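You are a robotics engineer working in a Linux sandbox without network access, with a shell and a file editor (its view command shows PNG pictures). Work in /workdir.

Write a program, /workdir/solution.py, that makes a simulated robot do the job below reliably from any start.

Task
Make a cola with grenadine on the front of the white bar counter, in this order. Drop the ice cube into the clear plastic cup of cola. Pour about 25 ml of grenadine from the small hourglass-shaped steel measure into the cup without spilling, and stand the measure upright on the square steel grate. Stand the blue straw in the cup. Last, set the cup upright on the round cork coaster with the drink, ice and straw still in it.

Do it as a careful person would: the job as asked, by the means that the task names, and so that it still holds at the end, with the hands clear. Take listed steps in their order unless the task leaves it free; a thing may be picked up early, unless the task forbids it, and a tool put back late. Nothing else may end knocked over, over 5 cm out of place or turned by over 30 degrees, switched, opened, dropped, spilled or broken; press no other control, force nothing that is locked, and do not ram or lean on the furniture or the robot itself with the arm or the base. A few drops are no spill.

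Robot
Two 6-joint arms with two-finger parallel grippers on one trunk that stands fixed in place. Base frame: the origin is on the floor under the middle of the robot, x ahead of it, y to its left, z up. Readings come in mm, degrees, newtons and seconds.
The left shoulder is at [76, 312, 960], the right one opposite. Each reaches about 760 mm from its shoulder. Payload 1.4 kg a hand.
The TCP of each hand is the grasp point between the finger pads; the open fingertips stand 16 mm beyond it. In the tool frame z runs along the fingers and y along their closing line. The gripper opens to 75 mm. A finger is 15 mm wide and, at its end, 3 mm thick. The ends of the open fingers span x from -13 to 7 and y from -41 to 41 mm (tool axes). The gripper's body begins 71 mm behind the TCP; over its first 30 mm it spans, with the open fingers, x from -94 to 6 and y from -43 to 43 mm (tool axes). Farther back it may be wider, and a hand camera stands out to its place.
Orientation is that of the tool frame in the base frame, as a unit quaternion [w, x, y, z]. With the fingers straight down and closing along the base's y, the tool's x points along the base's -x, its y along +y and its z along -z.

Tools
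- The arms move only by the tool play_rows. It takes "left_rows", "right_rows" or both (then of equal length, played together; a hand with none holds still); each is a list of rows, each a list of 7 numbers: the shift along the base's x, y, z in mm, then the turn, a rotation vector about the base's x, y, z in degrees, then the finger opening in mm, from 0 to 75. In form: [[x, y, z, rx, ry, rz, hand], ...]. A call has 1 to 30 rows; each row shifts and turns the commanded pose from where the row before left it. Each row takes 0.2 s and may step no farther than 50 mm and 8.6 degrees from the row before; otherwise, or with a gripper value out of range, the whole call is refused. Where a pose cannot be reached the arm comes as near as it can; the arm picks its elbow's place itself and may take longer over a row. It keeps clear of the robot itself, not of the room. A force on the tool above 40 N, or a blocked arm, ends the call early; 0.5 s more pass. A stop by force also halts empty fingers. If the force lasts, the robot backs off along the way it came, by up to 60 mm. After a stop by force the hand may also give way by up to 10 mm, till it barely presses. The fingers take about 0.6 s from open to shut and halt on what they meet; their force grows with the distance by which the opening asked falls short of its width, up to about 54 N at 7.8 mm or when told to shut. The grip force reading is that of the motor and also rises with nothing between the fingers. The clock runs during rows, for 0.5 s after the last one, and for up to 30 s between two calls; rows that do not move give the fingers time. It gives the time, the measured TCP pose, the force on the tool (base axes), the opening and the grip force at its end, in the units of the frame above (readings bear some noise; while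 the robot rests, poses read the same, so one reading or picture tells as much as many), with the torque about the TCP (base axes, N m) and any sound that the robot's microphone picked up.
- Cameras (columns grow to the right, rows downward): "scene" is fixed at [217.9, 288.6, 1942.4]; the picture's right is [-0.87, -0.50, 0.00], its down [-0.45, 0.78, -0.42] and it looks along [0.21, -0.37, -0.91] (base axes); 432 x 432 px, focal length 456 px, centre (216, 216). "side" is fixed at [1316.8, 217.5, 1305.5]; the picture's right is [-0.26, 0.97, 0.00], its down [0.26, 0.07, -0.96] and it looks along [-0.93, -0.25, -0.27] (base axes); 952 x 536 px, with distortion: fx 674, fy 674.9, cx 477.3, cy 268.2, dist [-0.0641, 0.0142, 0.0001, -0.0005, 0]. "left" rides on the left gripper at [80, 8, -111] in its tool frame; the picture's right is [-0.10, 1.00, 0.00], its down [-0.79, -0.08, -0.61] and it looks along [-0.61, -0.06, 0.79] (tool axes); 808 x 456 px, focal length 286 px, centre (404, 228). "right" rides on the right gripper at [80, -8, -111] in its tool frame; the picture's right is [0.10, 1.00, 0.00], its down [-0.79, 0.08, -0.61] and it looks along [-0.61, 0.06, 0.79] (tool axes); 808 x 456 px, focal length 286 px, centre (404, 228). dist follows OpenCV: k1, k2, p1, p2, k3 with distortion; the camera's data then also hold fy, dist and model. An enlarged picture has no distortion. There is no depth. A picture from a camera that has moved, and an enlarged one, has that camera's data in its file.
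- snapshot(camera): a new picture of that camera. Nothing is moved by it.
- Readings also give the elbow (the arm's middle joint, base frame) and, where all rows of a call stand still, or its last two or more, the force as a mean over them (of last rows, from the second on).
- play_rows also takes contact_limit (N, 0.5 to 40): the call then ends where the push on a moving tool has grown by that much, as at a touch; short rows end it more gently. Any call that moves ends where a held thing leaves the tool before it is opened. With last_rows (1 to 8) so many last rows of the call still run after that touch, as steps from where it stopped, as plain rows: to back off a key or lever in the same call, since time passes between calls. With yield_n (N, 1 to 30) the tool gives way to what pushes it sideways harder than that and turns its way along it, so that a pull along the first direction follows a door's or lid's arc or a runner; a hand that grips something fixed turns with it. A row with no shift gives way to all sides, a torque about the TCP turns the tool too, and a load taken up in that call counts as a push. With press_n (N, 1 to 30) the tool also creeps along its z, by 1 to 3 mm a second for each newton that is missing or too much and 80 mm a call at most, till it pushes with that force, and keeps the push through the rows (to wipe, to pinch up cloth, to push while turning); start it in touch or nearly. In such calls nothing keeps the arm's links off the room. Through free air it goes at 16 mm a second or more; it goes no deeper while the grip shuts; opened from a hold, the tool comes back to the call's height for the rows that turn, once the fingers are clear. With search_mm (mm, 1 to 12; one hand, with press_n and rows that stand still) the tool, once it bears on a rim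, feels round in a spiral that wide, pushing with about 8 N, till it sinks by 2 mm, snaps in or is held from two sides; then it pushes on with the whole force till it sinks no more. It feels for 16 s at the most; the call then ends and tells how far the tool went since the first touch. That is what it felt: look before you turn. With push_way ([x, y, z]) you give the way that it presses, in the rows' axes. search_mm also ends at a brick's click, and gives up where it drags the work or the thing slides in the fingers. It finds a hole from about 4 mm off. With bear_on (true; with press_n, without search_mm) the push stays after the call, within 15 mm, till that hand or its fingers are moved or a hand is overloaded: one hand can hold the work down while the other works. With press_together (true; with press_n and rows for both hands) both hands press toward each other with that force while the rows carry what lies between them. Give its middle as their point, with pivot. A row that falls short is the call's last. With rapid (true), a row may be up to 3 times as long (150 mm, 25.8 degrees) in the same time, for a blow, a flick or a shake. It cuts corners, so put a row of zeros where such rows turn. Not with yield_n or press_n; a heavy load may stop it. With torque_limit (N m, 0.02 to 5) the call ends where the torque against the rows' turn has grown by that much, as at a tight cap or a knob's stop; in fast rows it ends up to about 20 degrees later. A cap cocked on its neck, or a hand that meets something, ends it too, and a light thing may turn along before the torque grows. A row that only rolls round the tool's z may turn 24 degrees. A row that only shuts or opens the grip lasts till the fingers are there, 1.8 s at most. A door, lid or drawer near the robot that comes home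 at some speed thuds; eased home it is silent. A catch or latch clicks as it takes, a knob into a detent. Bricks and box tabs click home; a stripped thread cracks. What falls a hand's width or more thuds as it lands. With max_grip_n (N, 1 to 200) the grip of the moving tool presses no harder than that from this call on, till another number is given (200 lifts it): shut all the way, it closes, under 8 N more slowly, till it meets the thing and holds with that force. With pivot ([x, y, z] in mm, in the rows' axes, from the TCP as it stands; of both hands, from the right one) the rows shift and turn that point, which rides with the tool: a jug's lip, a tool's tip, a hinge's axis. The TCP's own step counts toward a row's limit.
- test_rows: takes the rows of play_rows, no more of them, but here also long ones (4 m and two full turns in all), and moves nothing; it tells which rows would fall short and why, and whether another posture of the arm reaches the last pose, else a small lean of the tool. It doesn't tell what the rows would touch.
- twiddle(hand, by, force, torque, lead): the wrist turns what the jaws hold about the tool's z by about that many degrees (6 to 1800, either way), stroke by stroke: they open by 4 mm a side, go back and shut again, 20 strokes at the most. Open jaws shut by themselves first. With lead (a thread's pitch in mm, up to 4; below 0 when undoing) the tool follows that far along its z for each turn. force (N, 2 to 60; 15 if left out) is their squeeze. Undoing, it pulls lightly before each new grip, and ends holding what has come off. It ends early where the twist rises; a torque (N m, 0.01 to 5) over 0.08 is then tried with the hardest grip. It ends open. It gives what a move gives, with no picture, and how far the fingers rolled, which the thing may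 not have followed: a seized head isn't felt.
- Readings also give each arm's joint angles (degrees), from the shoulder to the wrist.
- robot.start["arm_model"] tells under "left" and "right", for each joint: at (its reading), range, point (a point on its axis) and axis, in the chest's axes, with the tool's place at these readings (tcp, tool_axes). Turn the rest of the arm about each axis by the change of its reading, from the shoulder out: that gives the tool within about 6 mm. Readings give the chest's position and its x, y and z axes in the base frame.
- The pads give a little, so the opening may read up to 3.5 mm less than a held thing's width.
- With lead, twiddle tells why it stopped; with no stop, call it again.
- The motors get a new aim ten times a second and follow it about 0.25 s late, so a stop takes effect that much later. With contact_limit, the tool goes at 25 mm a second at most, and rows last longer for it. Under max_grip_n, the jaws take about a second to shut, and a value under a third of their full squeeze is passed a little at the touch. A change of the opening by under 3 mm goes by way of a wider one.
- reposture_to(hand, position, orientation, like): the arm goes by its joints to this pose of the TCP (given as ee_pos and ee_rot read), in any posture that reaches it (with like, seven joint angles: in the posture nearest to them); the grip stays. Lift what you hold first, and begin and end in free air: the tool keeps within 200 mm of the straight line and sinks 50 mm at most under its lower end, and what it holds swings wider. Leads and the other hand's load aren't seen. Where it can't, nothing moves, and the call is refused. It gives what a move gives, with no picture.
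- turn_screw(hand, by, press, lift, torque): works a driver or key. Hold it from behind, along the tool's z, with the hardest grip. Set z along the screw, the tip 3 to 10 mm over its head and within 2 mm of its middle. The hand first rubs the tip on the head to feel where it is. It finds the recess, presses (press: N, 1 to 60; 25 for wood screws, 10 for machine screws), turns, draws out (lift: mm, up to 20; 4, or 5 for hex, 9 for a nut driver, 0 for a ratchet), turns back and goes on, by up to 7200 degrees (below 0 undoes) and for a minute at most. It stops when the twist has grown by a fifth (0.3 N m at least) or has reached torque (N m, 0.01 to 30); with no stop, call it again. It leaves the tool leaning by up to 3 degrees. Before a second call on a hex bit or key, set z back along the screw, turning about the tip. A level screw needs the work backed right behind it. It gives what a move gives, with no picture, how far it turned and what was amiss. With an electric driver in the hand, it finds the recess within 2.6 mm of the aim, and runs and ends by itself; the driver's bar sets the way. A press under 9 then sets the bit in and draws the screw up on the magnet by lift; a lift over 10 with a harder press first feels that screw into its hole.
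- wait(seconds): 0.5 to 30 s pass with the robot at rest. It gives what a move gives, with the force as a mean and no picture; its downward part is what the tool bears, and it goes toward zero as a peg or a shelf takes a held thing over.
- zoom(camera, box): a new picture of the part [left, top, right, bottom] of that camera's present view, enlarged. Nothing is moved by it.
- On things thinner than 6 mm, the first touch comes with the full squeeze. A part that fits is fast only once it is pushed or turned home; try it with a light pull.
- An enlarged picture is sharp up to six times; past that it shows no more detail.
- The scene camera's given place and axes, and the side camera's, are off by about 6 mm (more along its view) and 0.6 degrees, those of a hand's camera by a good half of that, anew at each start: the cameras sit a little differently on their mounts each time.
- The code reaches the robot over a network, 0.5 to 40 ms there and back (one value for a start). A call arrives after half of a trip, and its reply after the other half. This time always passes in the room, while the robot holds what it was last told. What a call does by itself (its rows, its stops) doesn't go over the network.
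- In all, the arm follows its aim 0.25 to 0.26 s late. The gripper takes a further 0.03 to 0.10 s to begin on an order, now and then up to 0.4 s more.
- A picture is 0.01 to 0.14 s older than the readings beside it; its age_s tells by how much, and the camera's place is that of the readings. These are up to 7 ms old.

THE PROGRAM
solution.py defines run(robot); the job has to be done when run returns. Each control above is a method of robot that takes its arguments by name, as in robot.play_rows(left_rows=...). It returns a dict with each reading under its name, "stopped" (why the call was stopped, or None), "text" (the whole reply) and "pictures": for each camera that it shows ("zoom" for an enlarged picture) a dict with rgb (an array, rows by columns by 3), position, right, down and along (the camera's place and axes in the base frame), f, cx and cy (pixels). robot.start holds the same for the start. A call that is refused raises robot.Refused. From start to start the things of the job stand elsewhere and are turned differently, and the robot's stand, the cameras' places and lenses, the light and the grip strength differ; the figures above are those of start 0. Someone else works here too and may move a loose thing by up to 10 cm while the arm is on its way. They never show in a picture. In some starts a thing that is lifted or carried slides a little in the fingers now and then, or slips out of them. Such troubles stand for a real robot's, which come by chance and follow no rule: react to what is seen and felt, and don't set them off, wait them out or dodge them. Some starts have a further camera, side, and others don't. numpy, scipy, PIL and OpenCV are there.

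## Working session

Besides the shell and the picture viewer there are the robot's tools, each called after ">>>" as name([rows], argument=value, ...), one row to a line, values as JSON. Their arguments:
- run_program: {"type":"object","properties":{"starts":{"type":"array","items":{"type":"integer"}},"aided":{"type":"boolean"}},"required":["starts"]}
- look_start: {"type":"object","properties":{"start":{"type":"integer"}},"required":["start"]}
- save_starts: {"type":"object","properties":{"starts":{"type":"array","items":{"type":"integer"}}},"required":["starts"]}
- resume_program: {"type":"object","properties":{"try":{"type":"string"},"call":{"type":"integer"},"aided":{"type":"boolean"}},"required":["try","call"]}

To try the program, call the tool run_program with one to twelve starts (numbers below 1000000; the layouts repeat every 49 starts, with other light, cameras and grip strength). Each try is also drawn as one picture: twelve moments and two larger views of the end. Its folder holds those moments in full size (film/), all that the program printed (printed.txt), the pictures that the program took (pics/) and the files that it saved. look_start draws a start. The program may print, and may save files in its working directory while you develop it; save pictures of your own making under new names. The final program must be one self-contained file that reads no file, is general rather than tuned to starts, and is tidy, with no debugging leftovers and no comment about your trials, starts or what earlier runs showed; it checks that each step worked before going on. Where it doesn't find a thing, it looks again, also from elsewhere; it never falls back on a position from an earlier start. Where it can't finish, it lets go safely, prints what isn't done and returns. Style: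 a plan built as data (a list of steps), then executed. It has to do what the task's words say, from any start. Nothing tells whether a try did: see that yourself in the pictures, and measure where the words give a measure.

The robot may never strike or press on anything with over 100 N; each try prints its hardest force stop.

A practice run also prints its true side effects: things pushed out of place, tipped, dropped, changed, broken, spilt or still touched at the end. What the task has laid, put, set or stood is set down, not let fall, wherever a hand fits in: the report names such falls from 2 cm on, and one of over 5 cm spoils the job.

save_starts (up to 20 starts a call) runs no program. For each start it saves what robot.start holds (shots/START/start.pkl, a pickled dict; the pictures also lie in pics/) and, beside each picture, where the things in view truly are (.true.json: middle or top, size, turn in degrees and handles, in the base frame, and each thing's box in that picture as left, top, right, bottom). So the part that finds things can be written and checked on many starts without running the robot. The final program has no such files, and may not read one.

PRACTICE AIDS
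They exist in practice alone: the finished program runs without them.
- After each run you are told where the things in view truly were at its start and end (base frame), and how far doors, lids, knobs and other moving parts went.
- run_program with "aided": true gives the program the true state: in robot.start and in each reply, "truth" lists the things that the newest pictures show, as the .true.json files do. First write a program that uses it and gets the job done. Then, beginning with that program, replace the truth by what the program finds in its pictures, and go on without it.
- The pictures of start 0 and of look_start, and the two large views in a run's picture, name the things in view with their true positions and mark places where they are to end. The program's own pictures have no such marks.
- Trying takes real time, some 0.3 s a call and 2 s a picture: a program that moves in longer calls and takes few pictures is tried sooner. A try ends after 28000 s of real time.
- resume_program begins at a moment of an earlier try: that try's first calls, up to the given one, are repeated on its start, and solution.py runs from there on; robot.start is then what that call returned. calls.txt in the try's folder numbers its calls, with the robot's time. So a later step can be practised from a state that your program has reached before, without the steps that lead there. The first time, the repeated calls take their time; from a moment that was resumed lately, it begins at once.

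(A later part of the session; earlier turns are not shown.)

```bash
cd /workdir/runs; for s in 611 620 614; do echo == $s; grep -E "pick|grip|lower|MOVED|STOPPED|Trying" 040_start$s/log.txt | cut -c1-210; ls 040_start$s | grep side | tr '\n' ' '; done
```

```text
== 611
[86] pick straw left pitch 42 [40.3  0.  16.2]
[104] lower [ 4.8 -0.2  0.3 -0.2 -1.4  0. ] 6 z None
[107]   MOVED straw [ 9. 21. -1.] tilt 90 hands [44, 916] call 61
[107] grip 0 left 5.7 tcp [472.5 271.4 915.9] shifted [ 0.3 -2.  -0.5] q [ -4.  10. 121.   7.  63. -25.]
[109] picked call 63 straw est-true [-6.   0.8  0.6] tilt 90/90
[109] picked straw est-true [-6.   0.8  0.6] tilt 90/90 5.7
[117] lower [ 2.4 -1.1 -0.9 -0.6 -0.8  0.2] 5 z [899.0, 908.0]
[118] grip 36 left 35.7 tcp [491.8  36.1 915.5] shifted [2.2 2.1 0.4] q [ 31.  24. 103.   4.  90.  -1.]
[126] pick straw left pitch 42 [40.3  0.  16.2]
[150] lower [ 3.1 -1.3  0.4 -0.7 -1.  -0.1] 6 z None
[153]   MOVED straw [18. 12.  0.] tilt 90 hands [43, 718] call 111
[153] grip 0 left 5.8 tcp [492.1  29.4 917.4] shifted [ 0.7 -2.6  0.8] q [ 24.  29.  93.  16.  61. -27.]
[155] picked call 113 straw est-true [-1.3  3.5  0.3] tilt 90/90
[155] picked straw est-true [-1.3  3.5  0.3] tilt 90/90 5.8
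[163] lower [ 3.2 -2.8 -0.  -0.8 -1.   0. ] 5 z [899.0, 908.0]
[164] grip 36 left 35.9 tcp [489.6  32.9 917.3] shifted [ 0.7 -0.1  0. ] q [ 31.  24. 104.   3.  89.  -1.]
[172] pick straw left pitch 42 [40.3  0.  16.2]
[197] lower [ 5.8 -2.7  6.2 -1.1 -1.9 -0. ] 4 z None
[200]   MOVED straw [ 0. -3.  0.] tilt 90 hands [45, 716] call 147
[200] grip 0 left 0.0 tcp [493.3  58.5 916.8] shifted [-3.2  2.4 -5.6] q [ 28.  24. 103.   7.  88.  -1.]
[201] grip 36 left 36.1 tcp [493.4  58.7 916.3] shifted [ 0.1  0.3 -0.5] q [ 28.  24. 103.   7.  88.  -1.]
[209] pick straw left pitch 42 [40.3  0.  16.2]
[230] lower [ 1.9 -1.5  0.5 -0.3 -0.5 -0. ] 5 z None
[233]   MOVED straw [4. 2. 0.] tilt 90 hands [42, 713] call 180
[233]   STOPPED stopped in row 2 (left hand): the held thing left the tool; the commanded pose is now the measured one
[235] grip 0 left 0.1 tcp [497.2  25.4 923.5] shifted [ 6.9 -4.2  6.8] q [ 25.  30.  92.  16.  61. -27.]
[237] grip 36 left 36.2 tcp [497.2  25.4 923.5] shifted [0. 0. 0.] q [ 25.  30.  92.  16.  61. -27.]
[245] pick straw left pitch 42 [-59.7   0.   16.2]
[268] lower [ 3.7 -2.2  0.1 -0.9 -1.2  0.1] 6 z None
[271] grip 0 left 0.2 tcp [419.8  83.7 922.6] shifted [ 7.3 -2.   6.3] q [ 35.   8. 123.   2. 106.  16.]
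[272] grip 36 left 36.0 tcp [418.2  84.5 916.5] shifted [-1.6  0.7 -6.1] q [ 35.   9. 123.   3. 106.  16.]
[278]   MOVED straw [12. 14.  0.] tilt 90 hands [54, 716] call 219
d012_side_pre.jpg d013_side_held.jpg d014_side_release.jpg d033_side_pre.jpg d034_side_held.jpg d035_side_release.jpg d048_side_pre.jpg d061_side_pre.jpg d074_side_pre.jpg d075_side_cup.jpg == 620
[86] pick straw left pitch 42 [-59.7   0.   16.2]
[102] lower [ 0.6  0.2  0.9 -0.4 -0.8  0.1] 5 z None
[105]   MOVED straw [  6. -12.  -1.] tilt 90 hands [63, 916] call 60
[105]   STOPPED stopped in row 2 (left hand): the held thing left the tool; the commanded pose is now the measured one
[107] grip 0 left 0.0 tcp [377.7 265.6 921. ] shifted [ 9.3 -1.2  4. ] q [ -2. -11. 142.   6.  70. -24.]
[108]   MOVED straw [ -3. -10.   0.] tilt 90 hands [61, 906] call 63
[108] grip 36 left 35.9 tcp [378.7 265.9 921.7] shifted [1.  0.3 0.7] q [ -2. -11. 142.   6.  70. -24.]
[115] pick straw left pitch 42 [-59.7   0.   16.2]
[127]   MOVED straw [ 35. -38.   0.] tilt 90 hands [123, 896] call 85
[137] pick straw left pitch 42 [-59.7   0.   16.2]
[160] lower [ 1.1 -0.9  0.3 -0.5 -0.8 -0.2] 7 z None
[163]   MOVED straw [  4. -10.   0.] tilt 90 hands [62, 867] call 123
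[163] grip 0 left 0.0 tcp [417.2 198.4 922.4] shifted [ 9.8 -4.9  5.8] q [ 12.  -2. 134.   1.  82. -12.]
[164] grip 36 left 36.0 tcp [413.3 199.9 916.7] shifted [-3.9  1.5 -5.7] q [ 12.  -1. 134.   2.  82. -12.]
[171] pick straw left pitch 42 [-59.7   0.   16.2]
[194] lower [ 0.4  0.6 -0.1 -0.2 -0.5 -0.2] 6 z None
[197]   MOVED straw [ -3. -24.   0.] tilt 90 hands [62, 859] call 157
[197] grip 0 left 6.4 tcp [415.2 196.6 917. ] shifted [ 4.4 -3.1  0.9] q [ 11.  -0. 133.   3.  78. -14.]
[199] picked call 159 straw est-true [-3.6  0.7 -0.4] tilt 90/90
[199] picked straw est-true [-3.6  0.7 -0.4] tilt 90/90 6.3
[222] lower [ 0.8 -0.7  2.5 -0.7 -0.7 -0.2] 5 z [903.0, 1048.0]
[223]   MOVED straw [-5.  4. -5.] tilt 29 hands [55, 740] call 175
[223] grip 24 left 23.6 tcp [ 549.9   77.5 1022.5] shifted [-1.1  0.1 -2.3] q [  8.  45.  60.  53.  38. 112.]
d012_side_pre.jpg d038_side_pre.jpg d051_side_pre.jpg d052_side_held.jpg d055_side_release.jpg d058_side_cup.jpg == 614
[76] pick straw left pitch 42 [40.3  0.  16.2]
[94] lower [ 1.5 -0.  -0.2 -0.5 -0.7 -0. ] 6 z None
[97]   MOVED straw [ 8. 20. -1.] tilt 90 hands [41, 917] call 60
[97] grip 0 left 5.9 tcp [472.3 269.1 915.6] shifted [ 2.3 -1.3 -0.5] q [ -2.   8. 123.   5.  68. -21.]
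[99] picked call 62 straw est-true [-2.7  5.4  0.7] tilt 90/90
[99] picked straw est-true [-2.7  5.4  0.7] tilt 90/90 5.9
[102]   MOVED cup [ 2. -4.  0.] tilt 0 hands [356, 668] call 63
[107] lower [ 1.5 -1.9 -1.4 -0.5 -0.6  0.2] 5 z [899.0, 908.0]
[108] grip 36 left 35.9 tcp [541.9 -41.3 914.5] shifted [ 0.3 -0.2  0.3] q [36. 42. 75. 14. 95.  4.]
[118] pick straw right pitch 42 [-59.7   0.   16.2]
[141] lower [ 0.5 -0.3  0.7 -0.1 -0.5 -0. ] 5 z None
[144]   MOVED straw [10. 16.  0.] tilt 90 hands [713, 61] call 109
[144] grip 0 right 0.1 tcp [464.7  11.7 922.9] shifted [7.5 4.5 6. ] q [ 46.  28.  92.  17. 125.  36.]
[145] grip 36 right 36.3 tcp [461.6  10.3 918.5] shifted [-3.1 -1.4 -4.4] q [ 46.  28.  93.  18. 124.  36.]
[153] pick straw right pitch 42 [-59.7   0.   16.2]
[177] lower [ 1.6  0.4  0.5  0.4 -0.7 -0. ] 6 z None
[181]   MOVED straw [ 8. 26.  0.] tilt 90 hands [702, 61] call 143
[181] grip 0 right 5.7 tcp [468.2  16.1 919.3] shifted [4.5 4.3 2.6] q [ 44.  26.  98.   8. 114.  23.]
[183] picked call 145 straw est-true [-6.2  1.1  1.8] tilt 90/90
[183] picked straw est-true [-6.2  1.1  1.8] tilt 90/90 5.6
[203]   MOVED cup [3. 0. 0.] tilt 0 hands [788, 104] call 156
[203] lower [ 0.4  0.8  4.   0.6 -1.   0.4] 4 z [903.0, 1048.0]
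[204]   MOVED straw [-5. -3. -3.] tilt 26 hands [806, 60] call 158
[204] grip 24 right 23.7 tcp [ 585.2 -123.  1022. ] shifted [-0.4 -0.3 -3.5] q [  3.  42.  64.  44.  40. 107.]
[206]   MOVED straw [-5.  9. -5.] tilt 35 hands [806, 56] call 159
d012_side_pre.jpg d013_side_held.jpg d014_side_release.jpg d033_side_pre.jpg d046_side_pre.jpg d047_side_held.jpg d050_side_release.jpg d053_side_cup.jpg 
```

```bash
cd /workdir/dev; ./build.sh final; awk 'length>120' ../solution.py; cat p1_geometry.py p2_vision.py | cut -c1-125 | head -c 29000
```

```text
1748 ../solution.py
"""Make a cola with grenadine: ice, grenadine, straw, and the cup onto the coaster.

Lengths are in mm and angles in degrees. Poses are 4 x 4 matrices in the base frame,
and most functions take whole stacks of them.
"""
import itertools
from collections.abc import Callable
from contextlib import suppress
from dataclasses import dataclass
from functools import cached_property

import cv2
import numpy as np
from scipy.ndimage import distance_transform_edt
from scipy.optimize import least_squares
from scipy.spatial.transform import Rotation

X, Y, Z = range(3)
UP = np.array([0.0, 0.0, 1.0])
SIDES = ("left", "right")
COUNTER = 900.0
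RANDOM = np.random.default_rng(0)


class Setback(Exception):
    """A step went wrong in a way that another attempt may mend."""


# ---------------------------------------------------------------- geometry

def about(axis, angle):
    """Turn about a coordinate axis."""
    angle = np.radians(angle)
    pose = np.tile(np.eye(4), np.shape(angle) + (1, 1))
    i, j = (axis + 1) % 3, (axis + 2) % 3
    pose[..., i, i] = pose[..., j, j] = np.cos(angle)
    pose[..., j, i], pose[..., i, j] = np.sin(angle), -np.sin(angle)
    return pose


def shift(offset):
    pose = np.tile(np.eye(4), np.shape(offset)[:-1] + (1, 1))
    pose[..., :3, 3] = offset
    return pose


def motion(six):
    """Pose from a shift and a rotation vector."""
    six = np.asarray(six, float)
    pose = shift(six[..., :3])
    turns = Rotation.from_rotvec(six[..., 3:].reshape(-1, 3), degrees=True)
    pose[..., :3, :3] = turns.as_matrix().reshape(six.shape[:-1] + (3, 3))
    return pose


def pointing(heading, pitch):
    """The tool's attitude with its fingers level, pointing this way and so far below the horizon."""
    return about(Z, heading) @ about(Y, 90 + pitch)


def place(pose):
    return pose[..., :3, 3]


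def apply(pose, points):
    return points @ np.swapaxes(pose[..., :3, :3], -1, -2) + pose[..., None, :3, 3]


def difference(new, old):
    """Shift and rotation vector, in base axes, that lead from old to new."""
    turn = new[..., :3, :3] @ np.swapaxes(old[..., :3, :3], -1, -2)
    vector = Rotation.from_matrix(turn.reshape(-1, 3, 3)).as_rotvec(degrees=True)
    return np.concatenate([place(new) - place(old), vector.reshape(turn.shape[:-1])], -1)


def moved(pose, six):
    """The inverse of difference."""
    result = motion(six) @ pose
    result[..., :3, 3] = place(pose) + np.asarray(six)[..., :3]
    return result


def length(vector):
    return np.linalg.norm(vector, axis=-1)


def bearing(vector):
    return np.degrees(np.arctan2(vector[..., Y], vector[..., X]))


def grid(*choices):
    """Every combination of some lists of numbers, as one array for each list."""
    return [np.ravel(axis).astype(float) for axis in np.meshgrid(*choices, indexing="ij")]


def vectors(x, y, z):
    return np.stack(np.broadcast_arrays(x, y, z), -1).astype(float)


def climb(score, cover, tries, rounds):
    """The offset that maximises score, found by sampling from a covariance and narrowing it."""
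    mean, least = np.zeros(len(cover)), cover / 2500
    for _ in range(rounds):
        offsets = RANDOM.multivariate_normal(mean, cover, tries, check_valid="ignore")
        scores = np.concatenate([score(part) for part in np.array_split(offsets, tries // 400 + 1)])
        best = offsets[np.argsort(-scores)[:max(15, tries // 50)]]
        mean, cover = best.mean(0), 1.4 * np.cov(best.T) + least
    return mean, cover


# -------------------------------------------------------------- kinematics

UPPER_ARM, FOREARM, FOREARM_BEND, WRIST, SHOULDER = 264.0, 252.24, 13.76, 73.9, 20.0
TOOL = np.array([44.0, 0.0, 166.4])
JOINT_AXES = (Z, Y, Y, Y, X, Z)
JOINT_LOW = np.array([-148.0, -88.0, FOREARM_BEND + 12, -88.0, 2.0, -118.0])
JOINT_HIGH = np.array([173.0, 118.0, 175.0, 88.0, 178.0, 118.0])
LINK_MASSES = ((1, (0, 0, 130), 1.3), (2, (-40, 0, 130), 1.0), (3, (0, 0, 40), 0.45),
               (4, (0, 0, 20), 0.4), (5, (0, 0, 80), 0.7))


def reach_for(out, up):
    """The shoulder's angle and the elbow's bend that bring the wrist to a point; NaN where it is too far."""
    cosine = (out ** 2 + up ** 2 - UPPER_ARM ** 2 - FOREARM ** 2) / (2 * UPPER_ARM * FOREARM)
    bend = np.arccos(np.where(np.abs(cosine) <= 1, cosine, np.nan))
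    lag = np.arctan2(FOREARM * np.sin(bend), UPPER_ARM + FOREARM * np.cos(bend))
    return np.degrees(np.arctan2(out, up) - lag), np.degrees(bend)


class Chain:
    """The kinematics of one arm."""

    def __init__(self, side, chest):
        self.mirror = mirror = 1 if side == "right" else -1
        self.signs = np.array([mirror, 1, 1, 1, mirror, mirror])
        self.root = np.asarray(chest, float) + (60, -300 * mirror, 0)

    def frames(self, joints):
        """The frame after each joint, and the tool's."""
        angles = (np.asarray(joints, float) - (0, 0, 0, 0, 90, 0)) * self.signs
        bend = np.radians(FOREARM_BEND)
        links = (self.root, (SHOULDER, 0, 0), (0, 0, UPPER_ARM),
                 (-FOREARM * np.sin(bend), 0, FOREARM * np.cos(bend)), (0, 0, WRIST), (0, 0, 0))
        frames = [np.eye(4)]
        for index, (link, axis) in enumerate(zip(links, JOINT_AXES)):
            frames.append(frames[-1] @ shift(link) @ about(axis, angles[..., index]))
        return frames[1:] + [frames[-1] @ shift(TOOL)]

    def tool(self, joints):
        return self.frames(joints)[-1]

    def solve(self, pose):
        """Joint angles for a pose of the tool; NaN where it is too far."""
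        wrist = place(pose) - pose[..., :3, :3] @ TOOL - self.root
        swing = bearing(wrist)
        local = about(Z, -swing) @ pose
        yaw = np.degrees(np.arcsin(np.clip(-local[..., 1, 2], -1, 1)))
        pitch = np.arctan2(local[..., 0, 2], local[..., 2, 2]) % (2 * np.pi)
        rest = about(X, -yaw) @ about(Y, -np.degrees(pitch)) @ local
        out = length(wrist[..., :2]) - SHOULDER - WRIST * np.sin(pitch)
        up = wrist[..., 2] - WRIST * np.cos(pitch)
        shoulder, bend = reach_for(out, up)
        elbow = bend + FOREARM_BEND
        angles = np.stack([swing, shoulder, elbow, np.degrees(pitch) - shoulder - elbow,
                           yaw, bearing(rest[..., :2, 0])], -1)
        return angles * self.signs + (0, 0, 0, 0, 90, 0)

    def torques(self, joints):
        """What gravity exerts on each joint, in N m."""
        frames = self.frames(joints)
        torques = np.zeros(np.shape(joints))
        for link, centre, mass in LINK_MASSES:
            point = apply(frames[link], np.array([centre], float))[..., 0, :]
            for joint in range(link + 1):
                moment = np.cross(point - place(frames[joint]), -9.81e-3 * mass * UP)
                torques[..., joint] += (moment * frames[joint][..., :3, JOINT_AXES[joint]]).sum(-1)
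        return torques * self.signs


def joint_room(joints):
    """Degrees left to the nearest joint limit; negative where the pose can't be reached."""
    return np.nan_to_num(np.minimum(joints - JOINT_LOW, JOINT_HIGH - joints).min(-1), nan=-99)


# ------------------------------------------------------------------ shapes

def ring(radius, height, count=36):
    angle = np.linspace(0, 2 * np.pi, count + 1)
    return np.c_[radius * np.cos(angle), radius * np.sin(angle), np.full(count + 1, height)]


def cone(*sections):
    return np.vstack([ring(radius, height) for radius, height in sections])


def block(size, rounding=0.0):
    """Points whose hull is a box with rounded edges that stands on the origin."""
    ways = np.array([way for way in itertools.product((-1, 0, 1), repeat=3) if any(way)], float)
    corners = np.array(list(itertools.product((-1, 1), repeat=3))) * (np.divide(size, 2) - rounding)
    ball = rounding * ways / length(ways)[:, None]
    return (corners[:, None] + ball).reshape(-1, 3) + UP * size[Z] / 2


def along_line(line, count):
    """Evenly spread points on a polyline, and its direction there."""
    steps = np.diff(line, axis=0) + 1e-9
    way = np.r_[0, np.cumsum(length(steps))]
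    stations = (np.arange(count) + 0.5) / count * way[-1]
    index = np.searchsorted(way, stations) - 1
    directions = steps[index] / length(steps[index])[:, None]
    return line[index] + directions * (stations - way[index])[:, None], directions


@dataclass(frozen=True, eq=False)
class Shape:
    """A thing, in a frame at the middle of its foot."""
    name: str
    solids: tuple           # convex point clouds
    lines: tuple = ()       # edges that show besides their silhouettes
    profile: tuple = ()     # of a round thing: its wall as a line of (radius, height)
    symmetry: float = 0     # of an angular thing: the turn after which it looks the same
    mouth: tuple = ()       # edges that show from above only

    @cached_property
    def cloud(self):
        return np.vstack(self.solids)

    @cached_property
    def height(self):
        return self.cloud[:, Z].max()

    @cached_property
    def probes(self):
        """Points on its surface, for finding what it would bump into."""
        if self.profile:
            wall = np.array(self.profile, float)
            return np.vstack([ring(radius, height, 10) for radius, height in np.r_[wall, along_line(wall, 8)[0]]])
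        half = self.cloud.max(0)
        return np.array(list(itertools.product(np.linspace(-half[X], half[X], int(half[X] / 6)),
                                               (-half[Y], half[Y]), (0, half[Z]))))

    def distance(self, points):
        """How far points in its frame are from it."""
        if not self.profile:
            middle = UP * self.height / 2
            beyond = np.abs(points - middle) - (self.cloud.max(0) - middle)
            return length(np.maximum(beyond, 0)) + np.minimum(beyond.max(-1), 0)
        radius, height, squares = np.hypot(points[..., X], points[..., Y]), points[..., Z], []
        for (r0, z0), (r1, z1) in zip(self.profile, self.profile[1:]):
            dr, dz = r1 - r0, z1 - z0
            share = np.clip(((radius - r0) * dr + (height - z0) * dz) / (dr * dr + dz * dz), 0, 1)
            squares.append((radius - r0 - share * dr) ** 2 + (height - z0 - share * dz) ** 2)
        return np.sqrt(np.min(squares, 0))

    def outline(self, view, pose):
        """Points and directions of the edges that a view shows."""
        eye = place(np.linalg.inv(pose) @ view.pose)
        lines = self.lines + (self.mouth if eye[Z] > 120 else ())
        count = 160 // len(lines + self.solids)
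        pieces, nearer = [along_line(line, count) for line in lines], []
        for solid in sorted(self.solids, key=lambda one: length(one.mean(0) - eye)):
            corners = np.nan_to_num(view.project(apply(pose, solid))).astype(np.float32)
            hull = cv2.convexHull(corners, returnPoints=False).ravel()
            points, directions = along_line(solid[np.r_[hull, hull[0]]], count)
            shown = [all(cv2.pointPolygonTest(other, pixel, False) < 0 for other in nearer)
                     for pixel in np.nan_to_num(view.project(apply(pose, points))).tolist()]
            pieces.append((points[shown], directions[shown]))
            nearer.append(corners[hull])
        return [np.vstack(part) for part in zip(*pieces)]


CUP_HEIGHT, CUP_LIP, CUP_WALL, CUP_FOOT = 82.0, 41.5, 38.4, 29.0
MEASURE_HEIGHT, MEASURE_RIM, MEASURE_WAIST, MEASURE_FOOT = 88.0, 21.7, (8.5, 35.0), 19.0
ICE_SIZE, STRAW_LENGTH, STRAW_WIDTH = 25.0, 150.0, 7.0

ICE = Shape("ice cube", (block((26, 26, 24), 4),), symmetry=90)
CUP = Shape("cup", (cone((CUP_FOOT, 1), (CUP_WALL, 79), (CUP_LIP, 81)),), (ring(CUP_LIP - 1, 81),),
            ((0, 0), (CUP_FOOT, 0), (CUP_WALL, CUP_HEIGHT - 1), (CUP_LIP, CUP_HEIGHT - 1)))
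MEASURE = Shape("measure", (cone((MEASURE_FOOT, 0), MEASURE_WAIST), cone(MEASURE_WAIST, (MEASURE_RIM, MEASURE_HEIGHT))),
                profile=((MEASURE_FOOT, 0), MEASURE_WAIST, (MEASURE_RIM, MEASURE_HEIGHT), (0, MEASURE_HEIGHT)),
                mouth=(ring(MEASURE_RIM - 0.5, MEASURE_HEIGHT),))
GRATE = Shape("grate", (block((136, 136, 4)) + 10 * UP,), symmetry=90)
STRAW = Shape("straw", (block((STRAW_LENGTH, STRAW_WIDTH, STRAW_WIDTH), 3.3),), symmetry=180)
COASTER = Shape("coaster", (cone((50, 0), (50, 6)),), profile=((50, 0), (50, 6), (0, 6)))


# ------------------------------------------------------------------ vision

def blur(image, sigma):
    return cv2.GaussianBlur(image, (0, 0), sigma)


def sample(image, pixels, mode=cv2.INTER_LINEAR, border=cv2.BORDER_CONSTANT):
    pixels = np.nan_to_num(pixels, nan=-9).astype(np.float32)
    return cv2.remap(image, pixels[..., 0], pixels[..., 1], mode, borderMode=border)


def edge_field(logs, free):
    """Edge directions as doubled angles, of length 1 on clear edges and 0 on plain ground."""
    smooth = blur(logs, 0.9)
    dx, dy = (cv2.Sobel(smooth, cv2.CV_32F, *order, scale=1 / 8) for order in ((1, 0), (0, 1)))
    power = (dx * dx + dy * dy).sum(2)
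    scale = free / (power + 5 * np.median(power) + 1e-4)
    return np.dstack([(dy * dy - dx * dx).sum(2) * scale, -2 * (dx * dy).sum(2) * scale])


class View:
    """A picture with its camera. free marks the pixels that the robot doesn't cover."""

    def __init__(self, picture, pose):
        self.rgb, self.focal, self.pose = picture["rgb"], picture["f"], pose
        self.centre = np.array([picture["cx"], picture["cy"]]) - 0.5
        self.free = np.ones(self.rgb.shape[:2], np.uint8)
        self._fields = {}

    def pixels(self, local):
        depth = np.where(local[..., 2:] > 5, local[..., 2:], np.nan)
        return self.centre + self.focal * local[..., :2] / depth

    def project(self, points, pose=None):
        return self.pixels(apply(np.linalg.inv(self.pose if pose is None else pose), points))

    def onto(self, pixels, height, pose=None):
        """Where the rays of these pixels meet a level plane."""
        pose = self.pose if pose is None else pose
        flat = (pixels - self.centre) / self.focal
        rays = np.concatenate([flat, np.ones_like(flat[..., :1])], -1) @ pose[:3, :3].T
        return place(pose) + rays * ((height - pose[Z, 3]) / rays[..., Z])[..., None]

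    def cover(self, cloud, mask):
        """Blank the hull of these points in a mask."""
        pixels = self.project(cloud)
        pixels = np.clip(pixels[np.isfinite(pixels).all(1)], -9000, 9000)
        if len(pixels) > 2:
            cv2.fillConvexPoly(mask, cv2.convexHull(pixels.astype(np.int32)), 0)

    @cached_property
    def logs(self):
        return np.log(self.rgb.astype(np.float32) + 8)

    @cached_property
    def blue(self):
        return np.log(self.rgb + np.float32(20)) @ np.float32([-2, 1, 1])

    def field(self, sigma):
        """The edge field, smoothed over so many pixels."""
        if sigma not in self._fields:
            field = blur(self.field(0), sigma) if sigma else edge_field(self.logs, self.free)
            self._fields[sigma] = field / (0.15 + 0.85 * length(field)[..., None]) if sigma > 2 else field
        return self._fields[sigma]

    def agreement(self, outline, poses, sigma):
        """How well an outline at each of these poses lies on the picture's edges, up to 1."""
        points, directions = outline
        local = np.linalg.inv(self.pose) @ poses
        pixels = self.pixels(apply(local, points))
        dx, dy = np.nan_to_num(self.pixels(apply(local, points + directions)) - pixels).transpose(2, 0, 1)
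        field = sample(self.field(sigma), pixels)
        match = (field[..., 0] * (dx * dx - dy * dy) + field[..., 1] * 2 * dx * dy) / (dx * dx + dy * dy + 1e-3)
        shown = sample(self.free, pixels, cv2.INTER_NEAREST).sum(1)
        return match.sum(1) / np.maximum(shown, 0.5 * len(points))


def camera_pose(picture):
    """The pose that a picture states for its camera."""
    pose = shift(picture["position"])
    axes = np.array([picture["right"], picture["down"], picture["along"]]).T
    pose[:3, :3] = Rotation.from_matrix(axes).as_matrix()
    return pose


def fit(views, shape, start, spread, pivot=None, caution=0.0):
    """Move a shape, about the pivot's axes, till it matches the views. Gives its pose and score."""
    axes, spread, best = start if pivot is None else pivot, np.asarray(spread), np.zeros((1, 6))

    def poses(offsets):
        return axes @ motion(offsets) @ np.linalg.inv(axes) @ start

    def match(offsets):
        return np.mean([view.agreement(outline, poses(offsets), sigma)
                        for view, outline, sigma in zip(views, outlines, sigmas)], 0)

    def score(offsets):
        return match(best + offsets) - caution * np.log1p(length(2 * (best + offsets) / (spread + 1e-3)) ** 2)

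    for coarse, reach, tries in ((True, spread, 900), (False, np.minimum(spread, 2), 250)):
        outlines = [shape.outline(view, poses(best)[0]) for view in views]
        widths = [view.focal / length(place(start) - place(view.pose)) for view in views]
        sigmas = [max(1, round(1.5 * width)) if coarse else 1 for width in widths]
        best = best + climb(score, np.diag(reach) ** 2, tries, 5)[0]
    return poses(best)[0], match(best)[0]


def cross_check(views, shape, guess):
    """Fit a standing thing to the two views that suit a guess best. Gives its pose and the worse of their scores."""
    def score(view, pose, sigma):
        return view.agreement(shape.outline(view, pose), pose[None], sigma)[0]

    pair = sorted(views, key=lambda view: score(view, guess, 2))[-2:]
    pose = fit(pair, shape, guess, (6, 6, 0, 0, 0, 4 if shape.symmetry else 0))[0]
    return pose, min(score(view, pose, 1) for view in pair)


class TopView:
    """The front of the counter as seen from straight above, made from what a view shows of it steeply enough."""
    CORNER, SIZE, STEP = np.array([300.0, -740.0]), (400, 990), 1.5

    def __init__(self, view):
        self.view = view
        cells = np.indices(self.SIZE).transpose(1, 2, 0)
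        self.points = np.dstack([self.CORNER + self.STEP * cells, np.full(self.SIZE, COUNTER)])
        self.pixels = view.project(self.points)
        rays = place(view.pose) - self.points
        self.shown = (sample(view.free, self.pixels, cv2.INTER_NEAREST) > 0) & (rays[..., Z] > 0.4 * length(rays))
        nearest = distance_transform_edt(~self.shown, return_distances=False, return_indices=True)
        logs = sample(blur(view.logs, 0.6), self.pixels, border=cv2.BORDER_REPLICATE)[tuple(nearest)]
        contrast = (logs - cv2.medianBlur(np.uint8(logs * 45), 151) / np.float32(45)) * self.shown[..., None]
        self.dark, self.warm = -contrast.mean(2), contrast[..., 0] - contrast[..., 2]
        self.edges = edge_field(logs, self.shown)

    def disc(self, cue, inner, outer):
        """Mean of a cue within a radius, less its mean in a band around that."""
        reach = int(outer / self.STEP) + 1
        radius = length(np.indices((2 * reach + 1,) * 2).T - reach) * self.STEP
        core, band = radius <= inner, (radius > inner + 4) & (radius <= outer)
        return cv2.filter2D(cue.astype(np.float32), -1, core / core.sum() - band / band.sum())

    def square(self, side, slack, turns):
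        """How well the four edges of a square, at its best turn, fit around each spot."""
        reach = int(0.75 * side / self.STEP) + 3
        down, right = (np.indices((2 * reach + 1,) * 2) - reach) * self.STEP
        best = np.zeros(self.SIZE, np.float32)
        for start in np.linspace(0, np.pi / 2, turns, endpoint=False):
            fits = []
            for angle in start + np.arange(4) * np.pi / 2:
                along = right * np.cos(angle) + down * np.sin(angle)
                out = down * np.cos(angle) - right * np.sin(angle)
                kernel = np.exp(-((out - side / 2) / slack) ** 2) * (np.abs(along) < 0.4 * side)
                aligned = self.edges @ np.float32([np.cos(2 * angle), np.sin(2 * angle)])
                fits.append(cv2.filter2D(aligned, -1, kernel / kernel.sum()))
            best = np.maximum(best, np.mean(fits, 0) + np.min(fits, 0))
        return best

    def likeness(self, shape):
        """A map of how much each spot resembles a shape, and the height at which that shows."""
        black = np.clip(self.dark - 0.5, 0, 0.6) / 0.6
        if shape is CUP:
            return self.disc(black, 26, 40), 15
        if shape is MEASURE:
            return self.disc(black, 19, 30), 85
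        if shape is COASTER:
            return self.disc(np.clip(self.warm, 0, 0.3) / 0.3, 47, 62), 6
        if shape is STRAW:
            blue = self.disc(np.clip(-self.warm, 0, 0.5) / 0.5, 3, 12)
            return np.tanh(30 * blur(np.clip(blue - 0.15, 0, 1), 27)) / 2, 4
        if shape is GRATE:
            grey = np.clip(blur(self.dark, 2), 0, 0.15) / 0.15
            return (self.disc(grey, 68, 110) + self.square(138, 4, 15)) / 2, 10
        return self.square(29, 2.5, 6), 12

    def guesses(self, shape, others, last_place):
        """The likeliest places of a shape on the counter, each with its likeness."""
        likeness, height = self.likeness(shape)
        vacant = self.view.free.copy()
        for other, pose in others.items():
            self.view.cover(apply(pose, other.cloud), vacant)
        peaks = np.argwhere((likeness == cv2.dilate(likeness, np.ones((17, 17)))) & (likeness > 0.15) & self.shown
                            & (sample(vacant, self.pixels, cv2.INTER_NEAREST) > 0))
        for rank, (row, column) in enumerate(peaks[np.argsort(-likeness[tuple(peaks.T)])]):
            spot = self.view.onto(self.pixels[row, column], COUNTER + height) - height * UP
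            if rank < (8 if shape is ICE else 3) or length(spot - last_place) < 12:
                yield shift(spot), likeness[row, column]

    def match(self, shape, pose):
        """The best pose of a shape near a guess, and how well its outline fits there."""
        if shape.symmetry:
            turned = pose @ about(Z, np.arange(0, shape.symmetry, 3))
            scores = [self.view.agreement(shape.outline(self.view, one), one[None], 4) for one in turned]
            pose = turned[np.argmax(scores)]
        spread = {ICE: (5, 5, 0, 0, 0, 15), GRATE: (12, 12, 0, 0, 0, 4), STRAW: (30, 3, 0, 0, 0, 2)}
        pose, score = fit([self.view], shape, pose, spread.get(shape, (5, 5, 0, 0, 0, 0)))
        if shape is STRAW:
            stripe = self.stripe(pose)
            score *= np.interp(len(stripe) / STRAW_LENGTH, (0.8, 0.97), (0, 1))
            pose = pose @ shift((np.median(stripe) if score else 0, 0, 0))
        return pose, score

    def stripe(self, straw):
        """At which mm along a straw's line it is bluer than on both sides."""
        stations = np.arange(-STRAW_LENGTH, STRAW_LENGTH + 1)
        lines = apply(straw, vectors(stations, np.array([[0], [-12], [12]]), STRAW_WIDTH / 2))
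        middle, *sides = sample(blur(self.view.blue, 1), self.view.project(lines))
        return stations[middle - np.maximum(*sides) > 0.35]


class Drink:
    """What a close-up from above shows in the cup."""
    ML_PER_MM = 2.2         # of the level, with the ice in
    LIP = Shape("cup's lip", (), tuple(ring(CUP_LIP + edge, CUP_HEIGHT - 1, 72) for edge in (0.5, -2)))

    def __init__(self, view, cup):
        self.view, self.cup = view, fit([view], self.LIP, shift(place(cup)), (1.5, 1.5, 0, 0, 0, 0))[0]
        self.grey = blur(view.logs.mean(2), 1.2)

    def seen(self, image, points):
        return sample(image, self.view.project(apply(self.cup, points)))

    def level(self):
        """The height at which the far wall turns from dark to light."""
        heights = np.arange(0, 50, 0.25)
        wall = vectors(CUP_FOOT - 2 + (CUP_WALL - CUP_FOOT) * heights / CUP_HEIGHT, 0, heights)
        away = bearing(place(self.cup) - place(self.view.pose))
        profile = np.median(np.exp(self.seen(self.grey, apply(about(Z, away + np.arange(-70, 71, 4)), wall))), 0)
        return heights[np.argmax(profile > (profile[:8].mean() + profile[-20:].mean()) / 2)]

    def ice(self):
        """Where the cube lies, from the cup's middle, and how many square mm of it show through the mouth."""
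        spots = vectors(*grid(*[range(-26, 27)] * 2), 20)
        spots = spots[length(spots[:, :2]) < 26]
        mouth = self.view.onto(self.view.project(apply(self.cup, spots)), self.cup[Z, 3] + CUP_HEIGHT)
        spots = spots[length((mouth - place(self.cup))[:, :2]) < CUP_WALL - 3]
        grey = self.seen(self.grey, spots[None])[0]
        light = np.clip((grey - np.percentile(grey, 10) - 0.6) / 0.3, -1, 1)
        middles = vectors(*grid(*[range(-14, 15, 2)] * 2), 20)
        middles = middles[length(middles[:, :2]) < 15]
        areas = (length(middles[:, None] - spots) < 14) @ light
        return middles[np.argmax(areas), :2], areas.max()

    def straw(self):
        """The pose of a straw that stands on the cup's floor and leans on its rim, or None."""
        blue = blur(np.clip((self.view.blue - np.median(self.view.blue) - 0.45) / 0.35, 0, 1), 2)
        stations = np.linspace(40, 175, 46)
        weights = np.where(stations < STRAW_LENGTH, 1, -1) / (stations < STRAW_LENGTH).sum()

        def poses(values):
            foot = vectors(values[:, 0], values[:, 1], 4)
            axis = apply(about(Z, values[:, 2]), np.array([[CUP_WALL - 4, 0, CUP_HEIGHT]]))[:, 0] - foot
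            return shift(foot) @ about(Z, bearing(axis)) @ about(Y, -np.degrees(np.arcsin(axis[:, Z] / length(axis))))

        def score(values):
            outside = np.maximum(0, length(values[:, :2]) - CUP_FOOT + 3)
            return self.seen(blue, apply(poses(values), vectors(stations, 0, 0))) @ weights - 0.1 * outside

        guesses = np.column_stack(grid(range(-24, 25, 4), range(-24, 25, 4), range(0, 360, 5)))
        guess = guesses[np.argmax(score(guesses))]
        best = guess + climb(lambda offsets: score(guess + offsets), np.diag([9.0, 9, 16]), 300, 4)[0][None]
        if score(best)[0] < 0.45:
            return None
        return self.cup @ poses(best)[0] @ shift((STRAW_LENGTH / 2, 0, -STRAW_WIDTH / 2))
```

```bash
cd /workdir/dev; cat p1_geometry.py p2_vision.py | tail -c +28800; cat p3_calib.py; python -m pyflakes ../solution.py 2>&1 | head
```

```text
# ------------------------------------------------------------- calibration

# Sections of a finger in the tool frame: z, least x, thickness. Its straight edge is at x = 7.
FINGER = np.array([(16, -5, 3), (4, -15, 6), (-17, -35, 13), (-35, -55, 22), (-50, -90, 33), (-71, -94, 33)])
PALM = block((100, 90, 50)) + (-44, 0, -111)
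TIP_EDGE = np.array([(-9.7, 37.5, 8.4), (-3.7, 37.5, 16.2), (7, 37.5, 16), (7, 40.4, 15.5), (7, 43.1, 1)])
TIPS = Shape("open fingertips", (), (TIP_EDGE, TIP_EDGE * (1, -1, 1)))
FLAT_DEPTH = 380.0      # of the plain band along the counter's front


def finger(opening, side, slack=0.0):
    """Corners of the finger on the tool's +y (side 1) or -y (side -1)."""
    return np.array([(x, side * (opening / 2 + y), z + slack) for z, least, thickness in FINGER
                     for x in (least - slack, 7 + slack) for y in (-slack, thickness + slack)])


@dataclass
class Sighting:
    """Where a hand's camera truly was, as told by the counter's pattern."""
    joints: np.ndarray
    pose: np.ndarray
    weights: np.ndarray     # whitens an error of pose
    scene: np.ndarray       # the pose of the scene camera that was assumed
    coupling: np.ndarray    # how pose would change with that


class Landmarks:
    """The things, and the marks printed on the counter, by which a hand's camera is located."""
    SPREAD = np.array([9.0, 9.0, 7.0, 3.0, 3.0, 3.0])

    def __init__(self, scene, things):
        self.scene = scene
        vacant = scene.free.copy()
        for shape, pose in things.items():
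            scene.cover(apply(pose, shape.cloud), vacant)
        grey = scene.logs.mean(2)
        groove = blur(grey, 3) - blur(grey, 0.9)
        field = scene.field(1)
        rows, columns = np.nonzero((groove > 0.04) & (length(field) > 0.4) & cv2.erode(vacant, np.ones((25, 25))))
        pixels = np.c_[columns, rows].astype(float)
        angles = np.arctan2(field[rows, columns, 1], field[rows, columns, 0]) / 2
        points = scene.onto(pixels, COUNTER)
        directions = scene.onto(pixels + np.c_[np.cos(angles), np.sin(angles)], COUNTER) - points
        front = min(apply(pose, shape.cloud)[:, X].min() for shape, pose in things.items())
        chosen = np.flatnonzero((points[:, X] > front + 10) & (points[:, X] < front + FLAT_DEPTH))
        chosen = RANDOM.permutation(chosen)[:900]
        self.marks = points[chosen], directions[chosen] / length(directions[chosen])[:, None]

    def visible(self, view, things):
        """Points and directions of the edges that a view should show."""
        parts = [self.marks] + [(apply(pose, points), directions @ pose[:3, :3].T) for shape, pose in things.items()
                                for points, directions in [shape.outline(view, pose)]]
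        points, directions = (np.vstack(part) for part in zip(*parts))
        rays = points - place(view.pose)
        shown = (sample(view.free, view.project(points)[None], cv2.INTER_NEAREST)[0] > 0) & (length(rays) < 650)
        shown &= RANDOM.random(len(points)) < (300 / length(rays)) ** 1.5
        return points[shown], directions[shown]

    def locate(self, view, things, doubt):
        """The true pose of a hand's view, its weights and its coupling; None if the match is poor."""
        spread, start = self.SPREAD * doubt, view.pose
        cover = np.diag(spread ** 2)
        for sigma, tries in ((7, 3000), (3, 1000), (1.5, 400), (1, 300)):
            points, directions = outline = self.visible(view, things)
            if len(points) < 100:
                return None
            drift = difference(view.pose, start)

            def score(offsets):
                worlds = view.pose @ np.linalg.inv(moved(view.pose, offsets))
                return view.agreement(outline, worlds, sigma) - 0.002 * (((offsets + drift) / spread) ** 2).sum(1)

            offset, cover = climb(score, cover, tries, 5)
            cover += np.diag(self.SPREAD * 0.012 * sigma) ** 2
            view.pose = moved(view.pose, offset)
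        if view.agreement(outline, np.eye(4)[None], 1)[0] < 0.3:
            return None
        pixels = view.project(points)
        normals = (view.project(points + directions) - pixels)[:, ::-1] * (1, -1)
        normals /= length(normals)[:, None] + 1e-6
        steps, source = np.eye(6) / 100, self.scene.project(points)
        own = view.project(points, moved(view.pose, steps))
        lent = np.array([view.project(self.scene.onto(source, points[:, Z], pose))
                         for pose in moved(self.scene.pose, steps)])
        own, lent = (100 * ((shifted - pixels) * normals).sum(2).T for shifted in (own, lent))
        coupling = -np.linalg.lstsq(own, lent, rcond=1e-4)[0]
        cover = np.linalg.inv(own.T @ own / 25 + np.diag(self.SPREAD ** -2)) + np.diag([0.6] * 3 + [0.1] * 3) ** 2
        return view.pose, np.linalg.cholesky(np.linalg.inv(cover)).T, coupling


class ArmModel:
    """How an arm truly stands at given readings: joint offsets, sag, and the seats of its root and camera."""
    OFFSETS, SAG, ROOT, SEAT = slice(0, 6), slice(6, 12), slice(12, 15), slice(15, 21)
    USUAL = np.array([0] * 6 + [0, 0.04, 0.05, 0.5, 0.6, 0.3] + [0] * 9, float)
    DOUBT = np.array([0.7, 1, 1, 2.5, 2.5, 2.5, 0.01, 0.05, 0.05, 0.3, 0.3, 0.1, 7, 4, 3, 3, 3, 4, 0.35, 0.35, 0.35])

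    def __init__(self, side, chest, mount):
        self.chain = Chain(side, chest)
        self.root, self.mount = self.chain.root, mount
        self.tips = None        # where the fingertips seem to be from the camera's stated seat
        self.sightings, self.misfits = [], np.zeros((0, 6))
        self.adopt(self.USUAL)

    def adopt(self, values):
        self.values, self.chain.root = values, self.root + values[self.ROOT]
        self.seat = self.mount @ motion(values[self.SEAT])

    def error(self, torques):
        return self.values[self.OFFSETS] + self.values[self.SAG] * torques

    def true_joints(self, readings):
        return readings + self.error(self.chain.torques(readings))

    def readings(self, joints):
        return joints - self.error(self.chain.torques(joints - self.values[self.OFFSETS]))

    def is_sure(self):
        return (length(self.misfits) < 6).sum() >= 5

    def tip_error(self):
        middle = np.array([[0.0, 0.0, 16.0]])
        return (apply(self.seat @ np.linalg.inv(self.mount) @ self.tips, middle) - middle)[0]


def calibrate(models, stated):
    """Fit the arms to their sightings; gives the true pose of the scene camera for its stated one."""
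    seen = [model for model in models if model.sightings]
    stacks = [[np.array(column) for column in zip(*(
        (one.joints, model.chain.torques(one.joints), one.pose, one.weights, one.coupling,
         difference(one.scene, stated)) for one in model.sightings))] for model in seen]

    def misfit(values):
        parts = [values[:6] / (6, 6, 12, 0.6, 0.6, 0.6)]
        for model, own, stack in zip(seen, values[6:].reshape(len(seen), -1), stacks):
            joints, torques, poses, weights, couplings, assumed = stack
            model.adopt(own)
            errors = difference(model.chain.tool(joints + model.error(torques)) @ model.seat, poses)
            errors -= np.einsum("nij,nj->ni", couplings, values[:6] - assumed)
            model.misfits = np.einsum("nij,nj->ni", weights, errors)
            parts += [model.misfits.ravel(), (own - model.USUAL) / model.DOUBT]
            if model.tips is not None:
                parts.append(model.tip_error() / 0.4)
        return np.concatenate(parts)

    values = np.concatenate([np.zeros(6)] + [model.values for model in seen])
    for loss, scale in (("soft_l1", 2), ("cauchy", 3)):
        values = least_squares(misfit, values, loss=loss, f_scale=scale, ftol=1e-4).x
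    misfit(values)
    return moved(stated, values[:6])
python3.13: No module named pyflakes
```

```bash
cd /workdir/dev; mkdir -p v8; cp p[0-9]_*.py v8/; cp ../solution.py final_b.py
```

```text
(no output)
```

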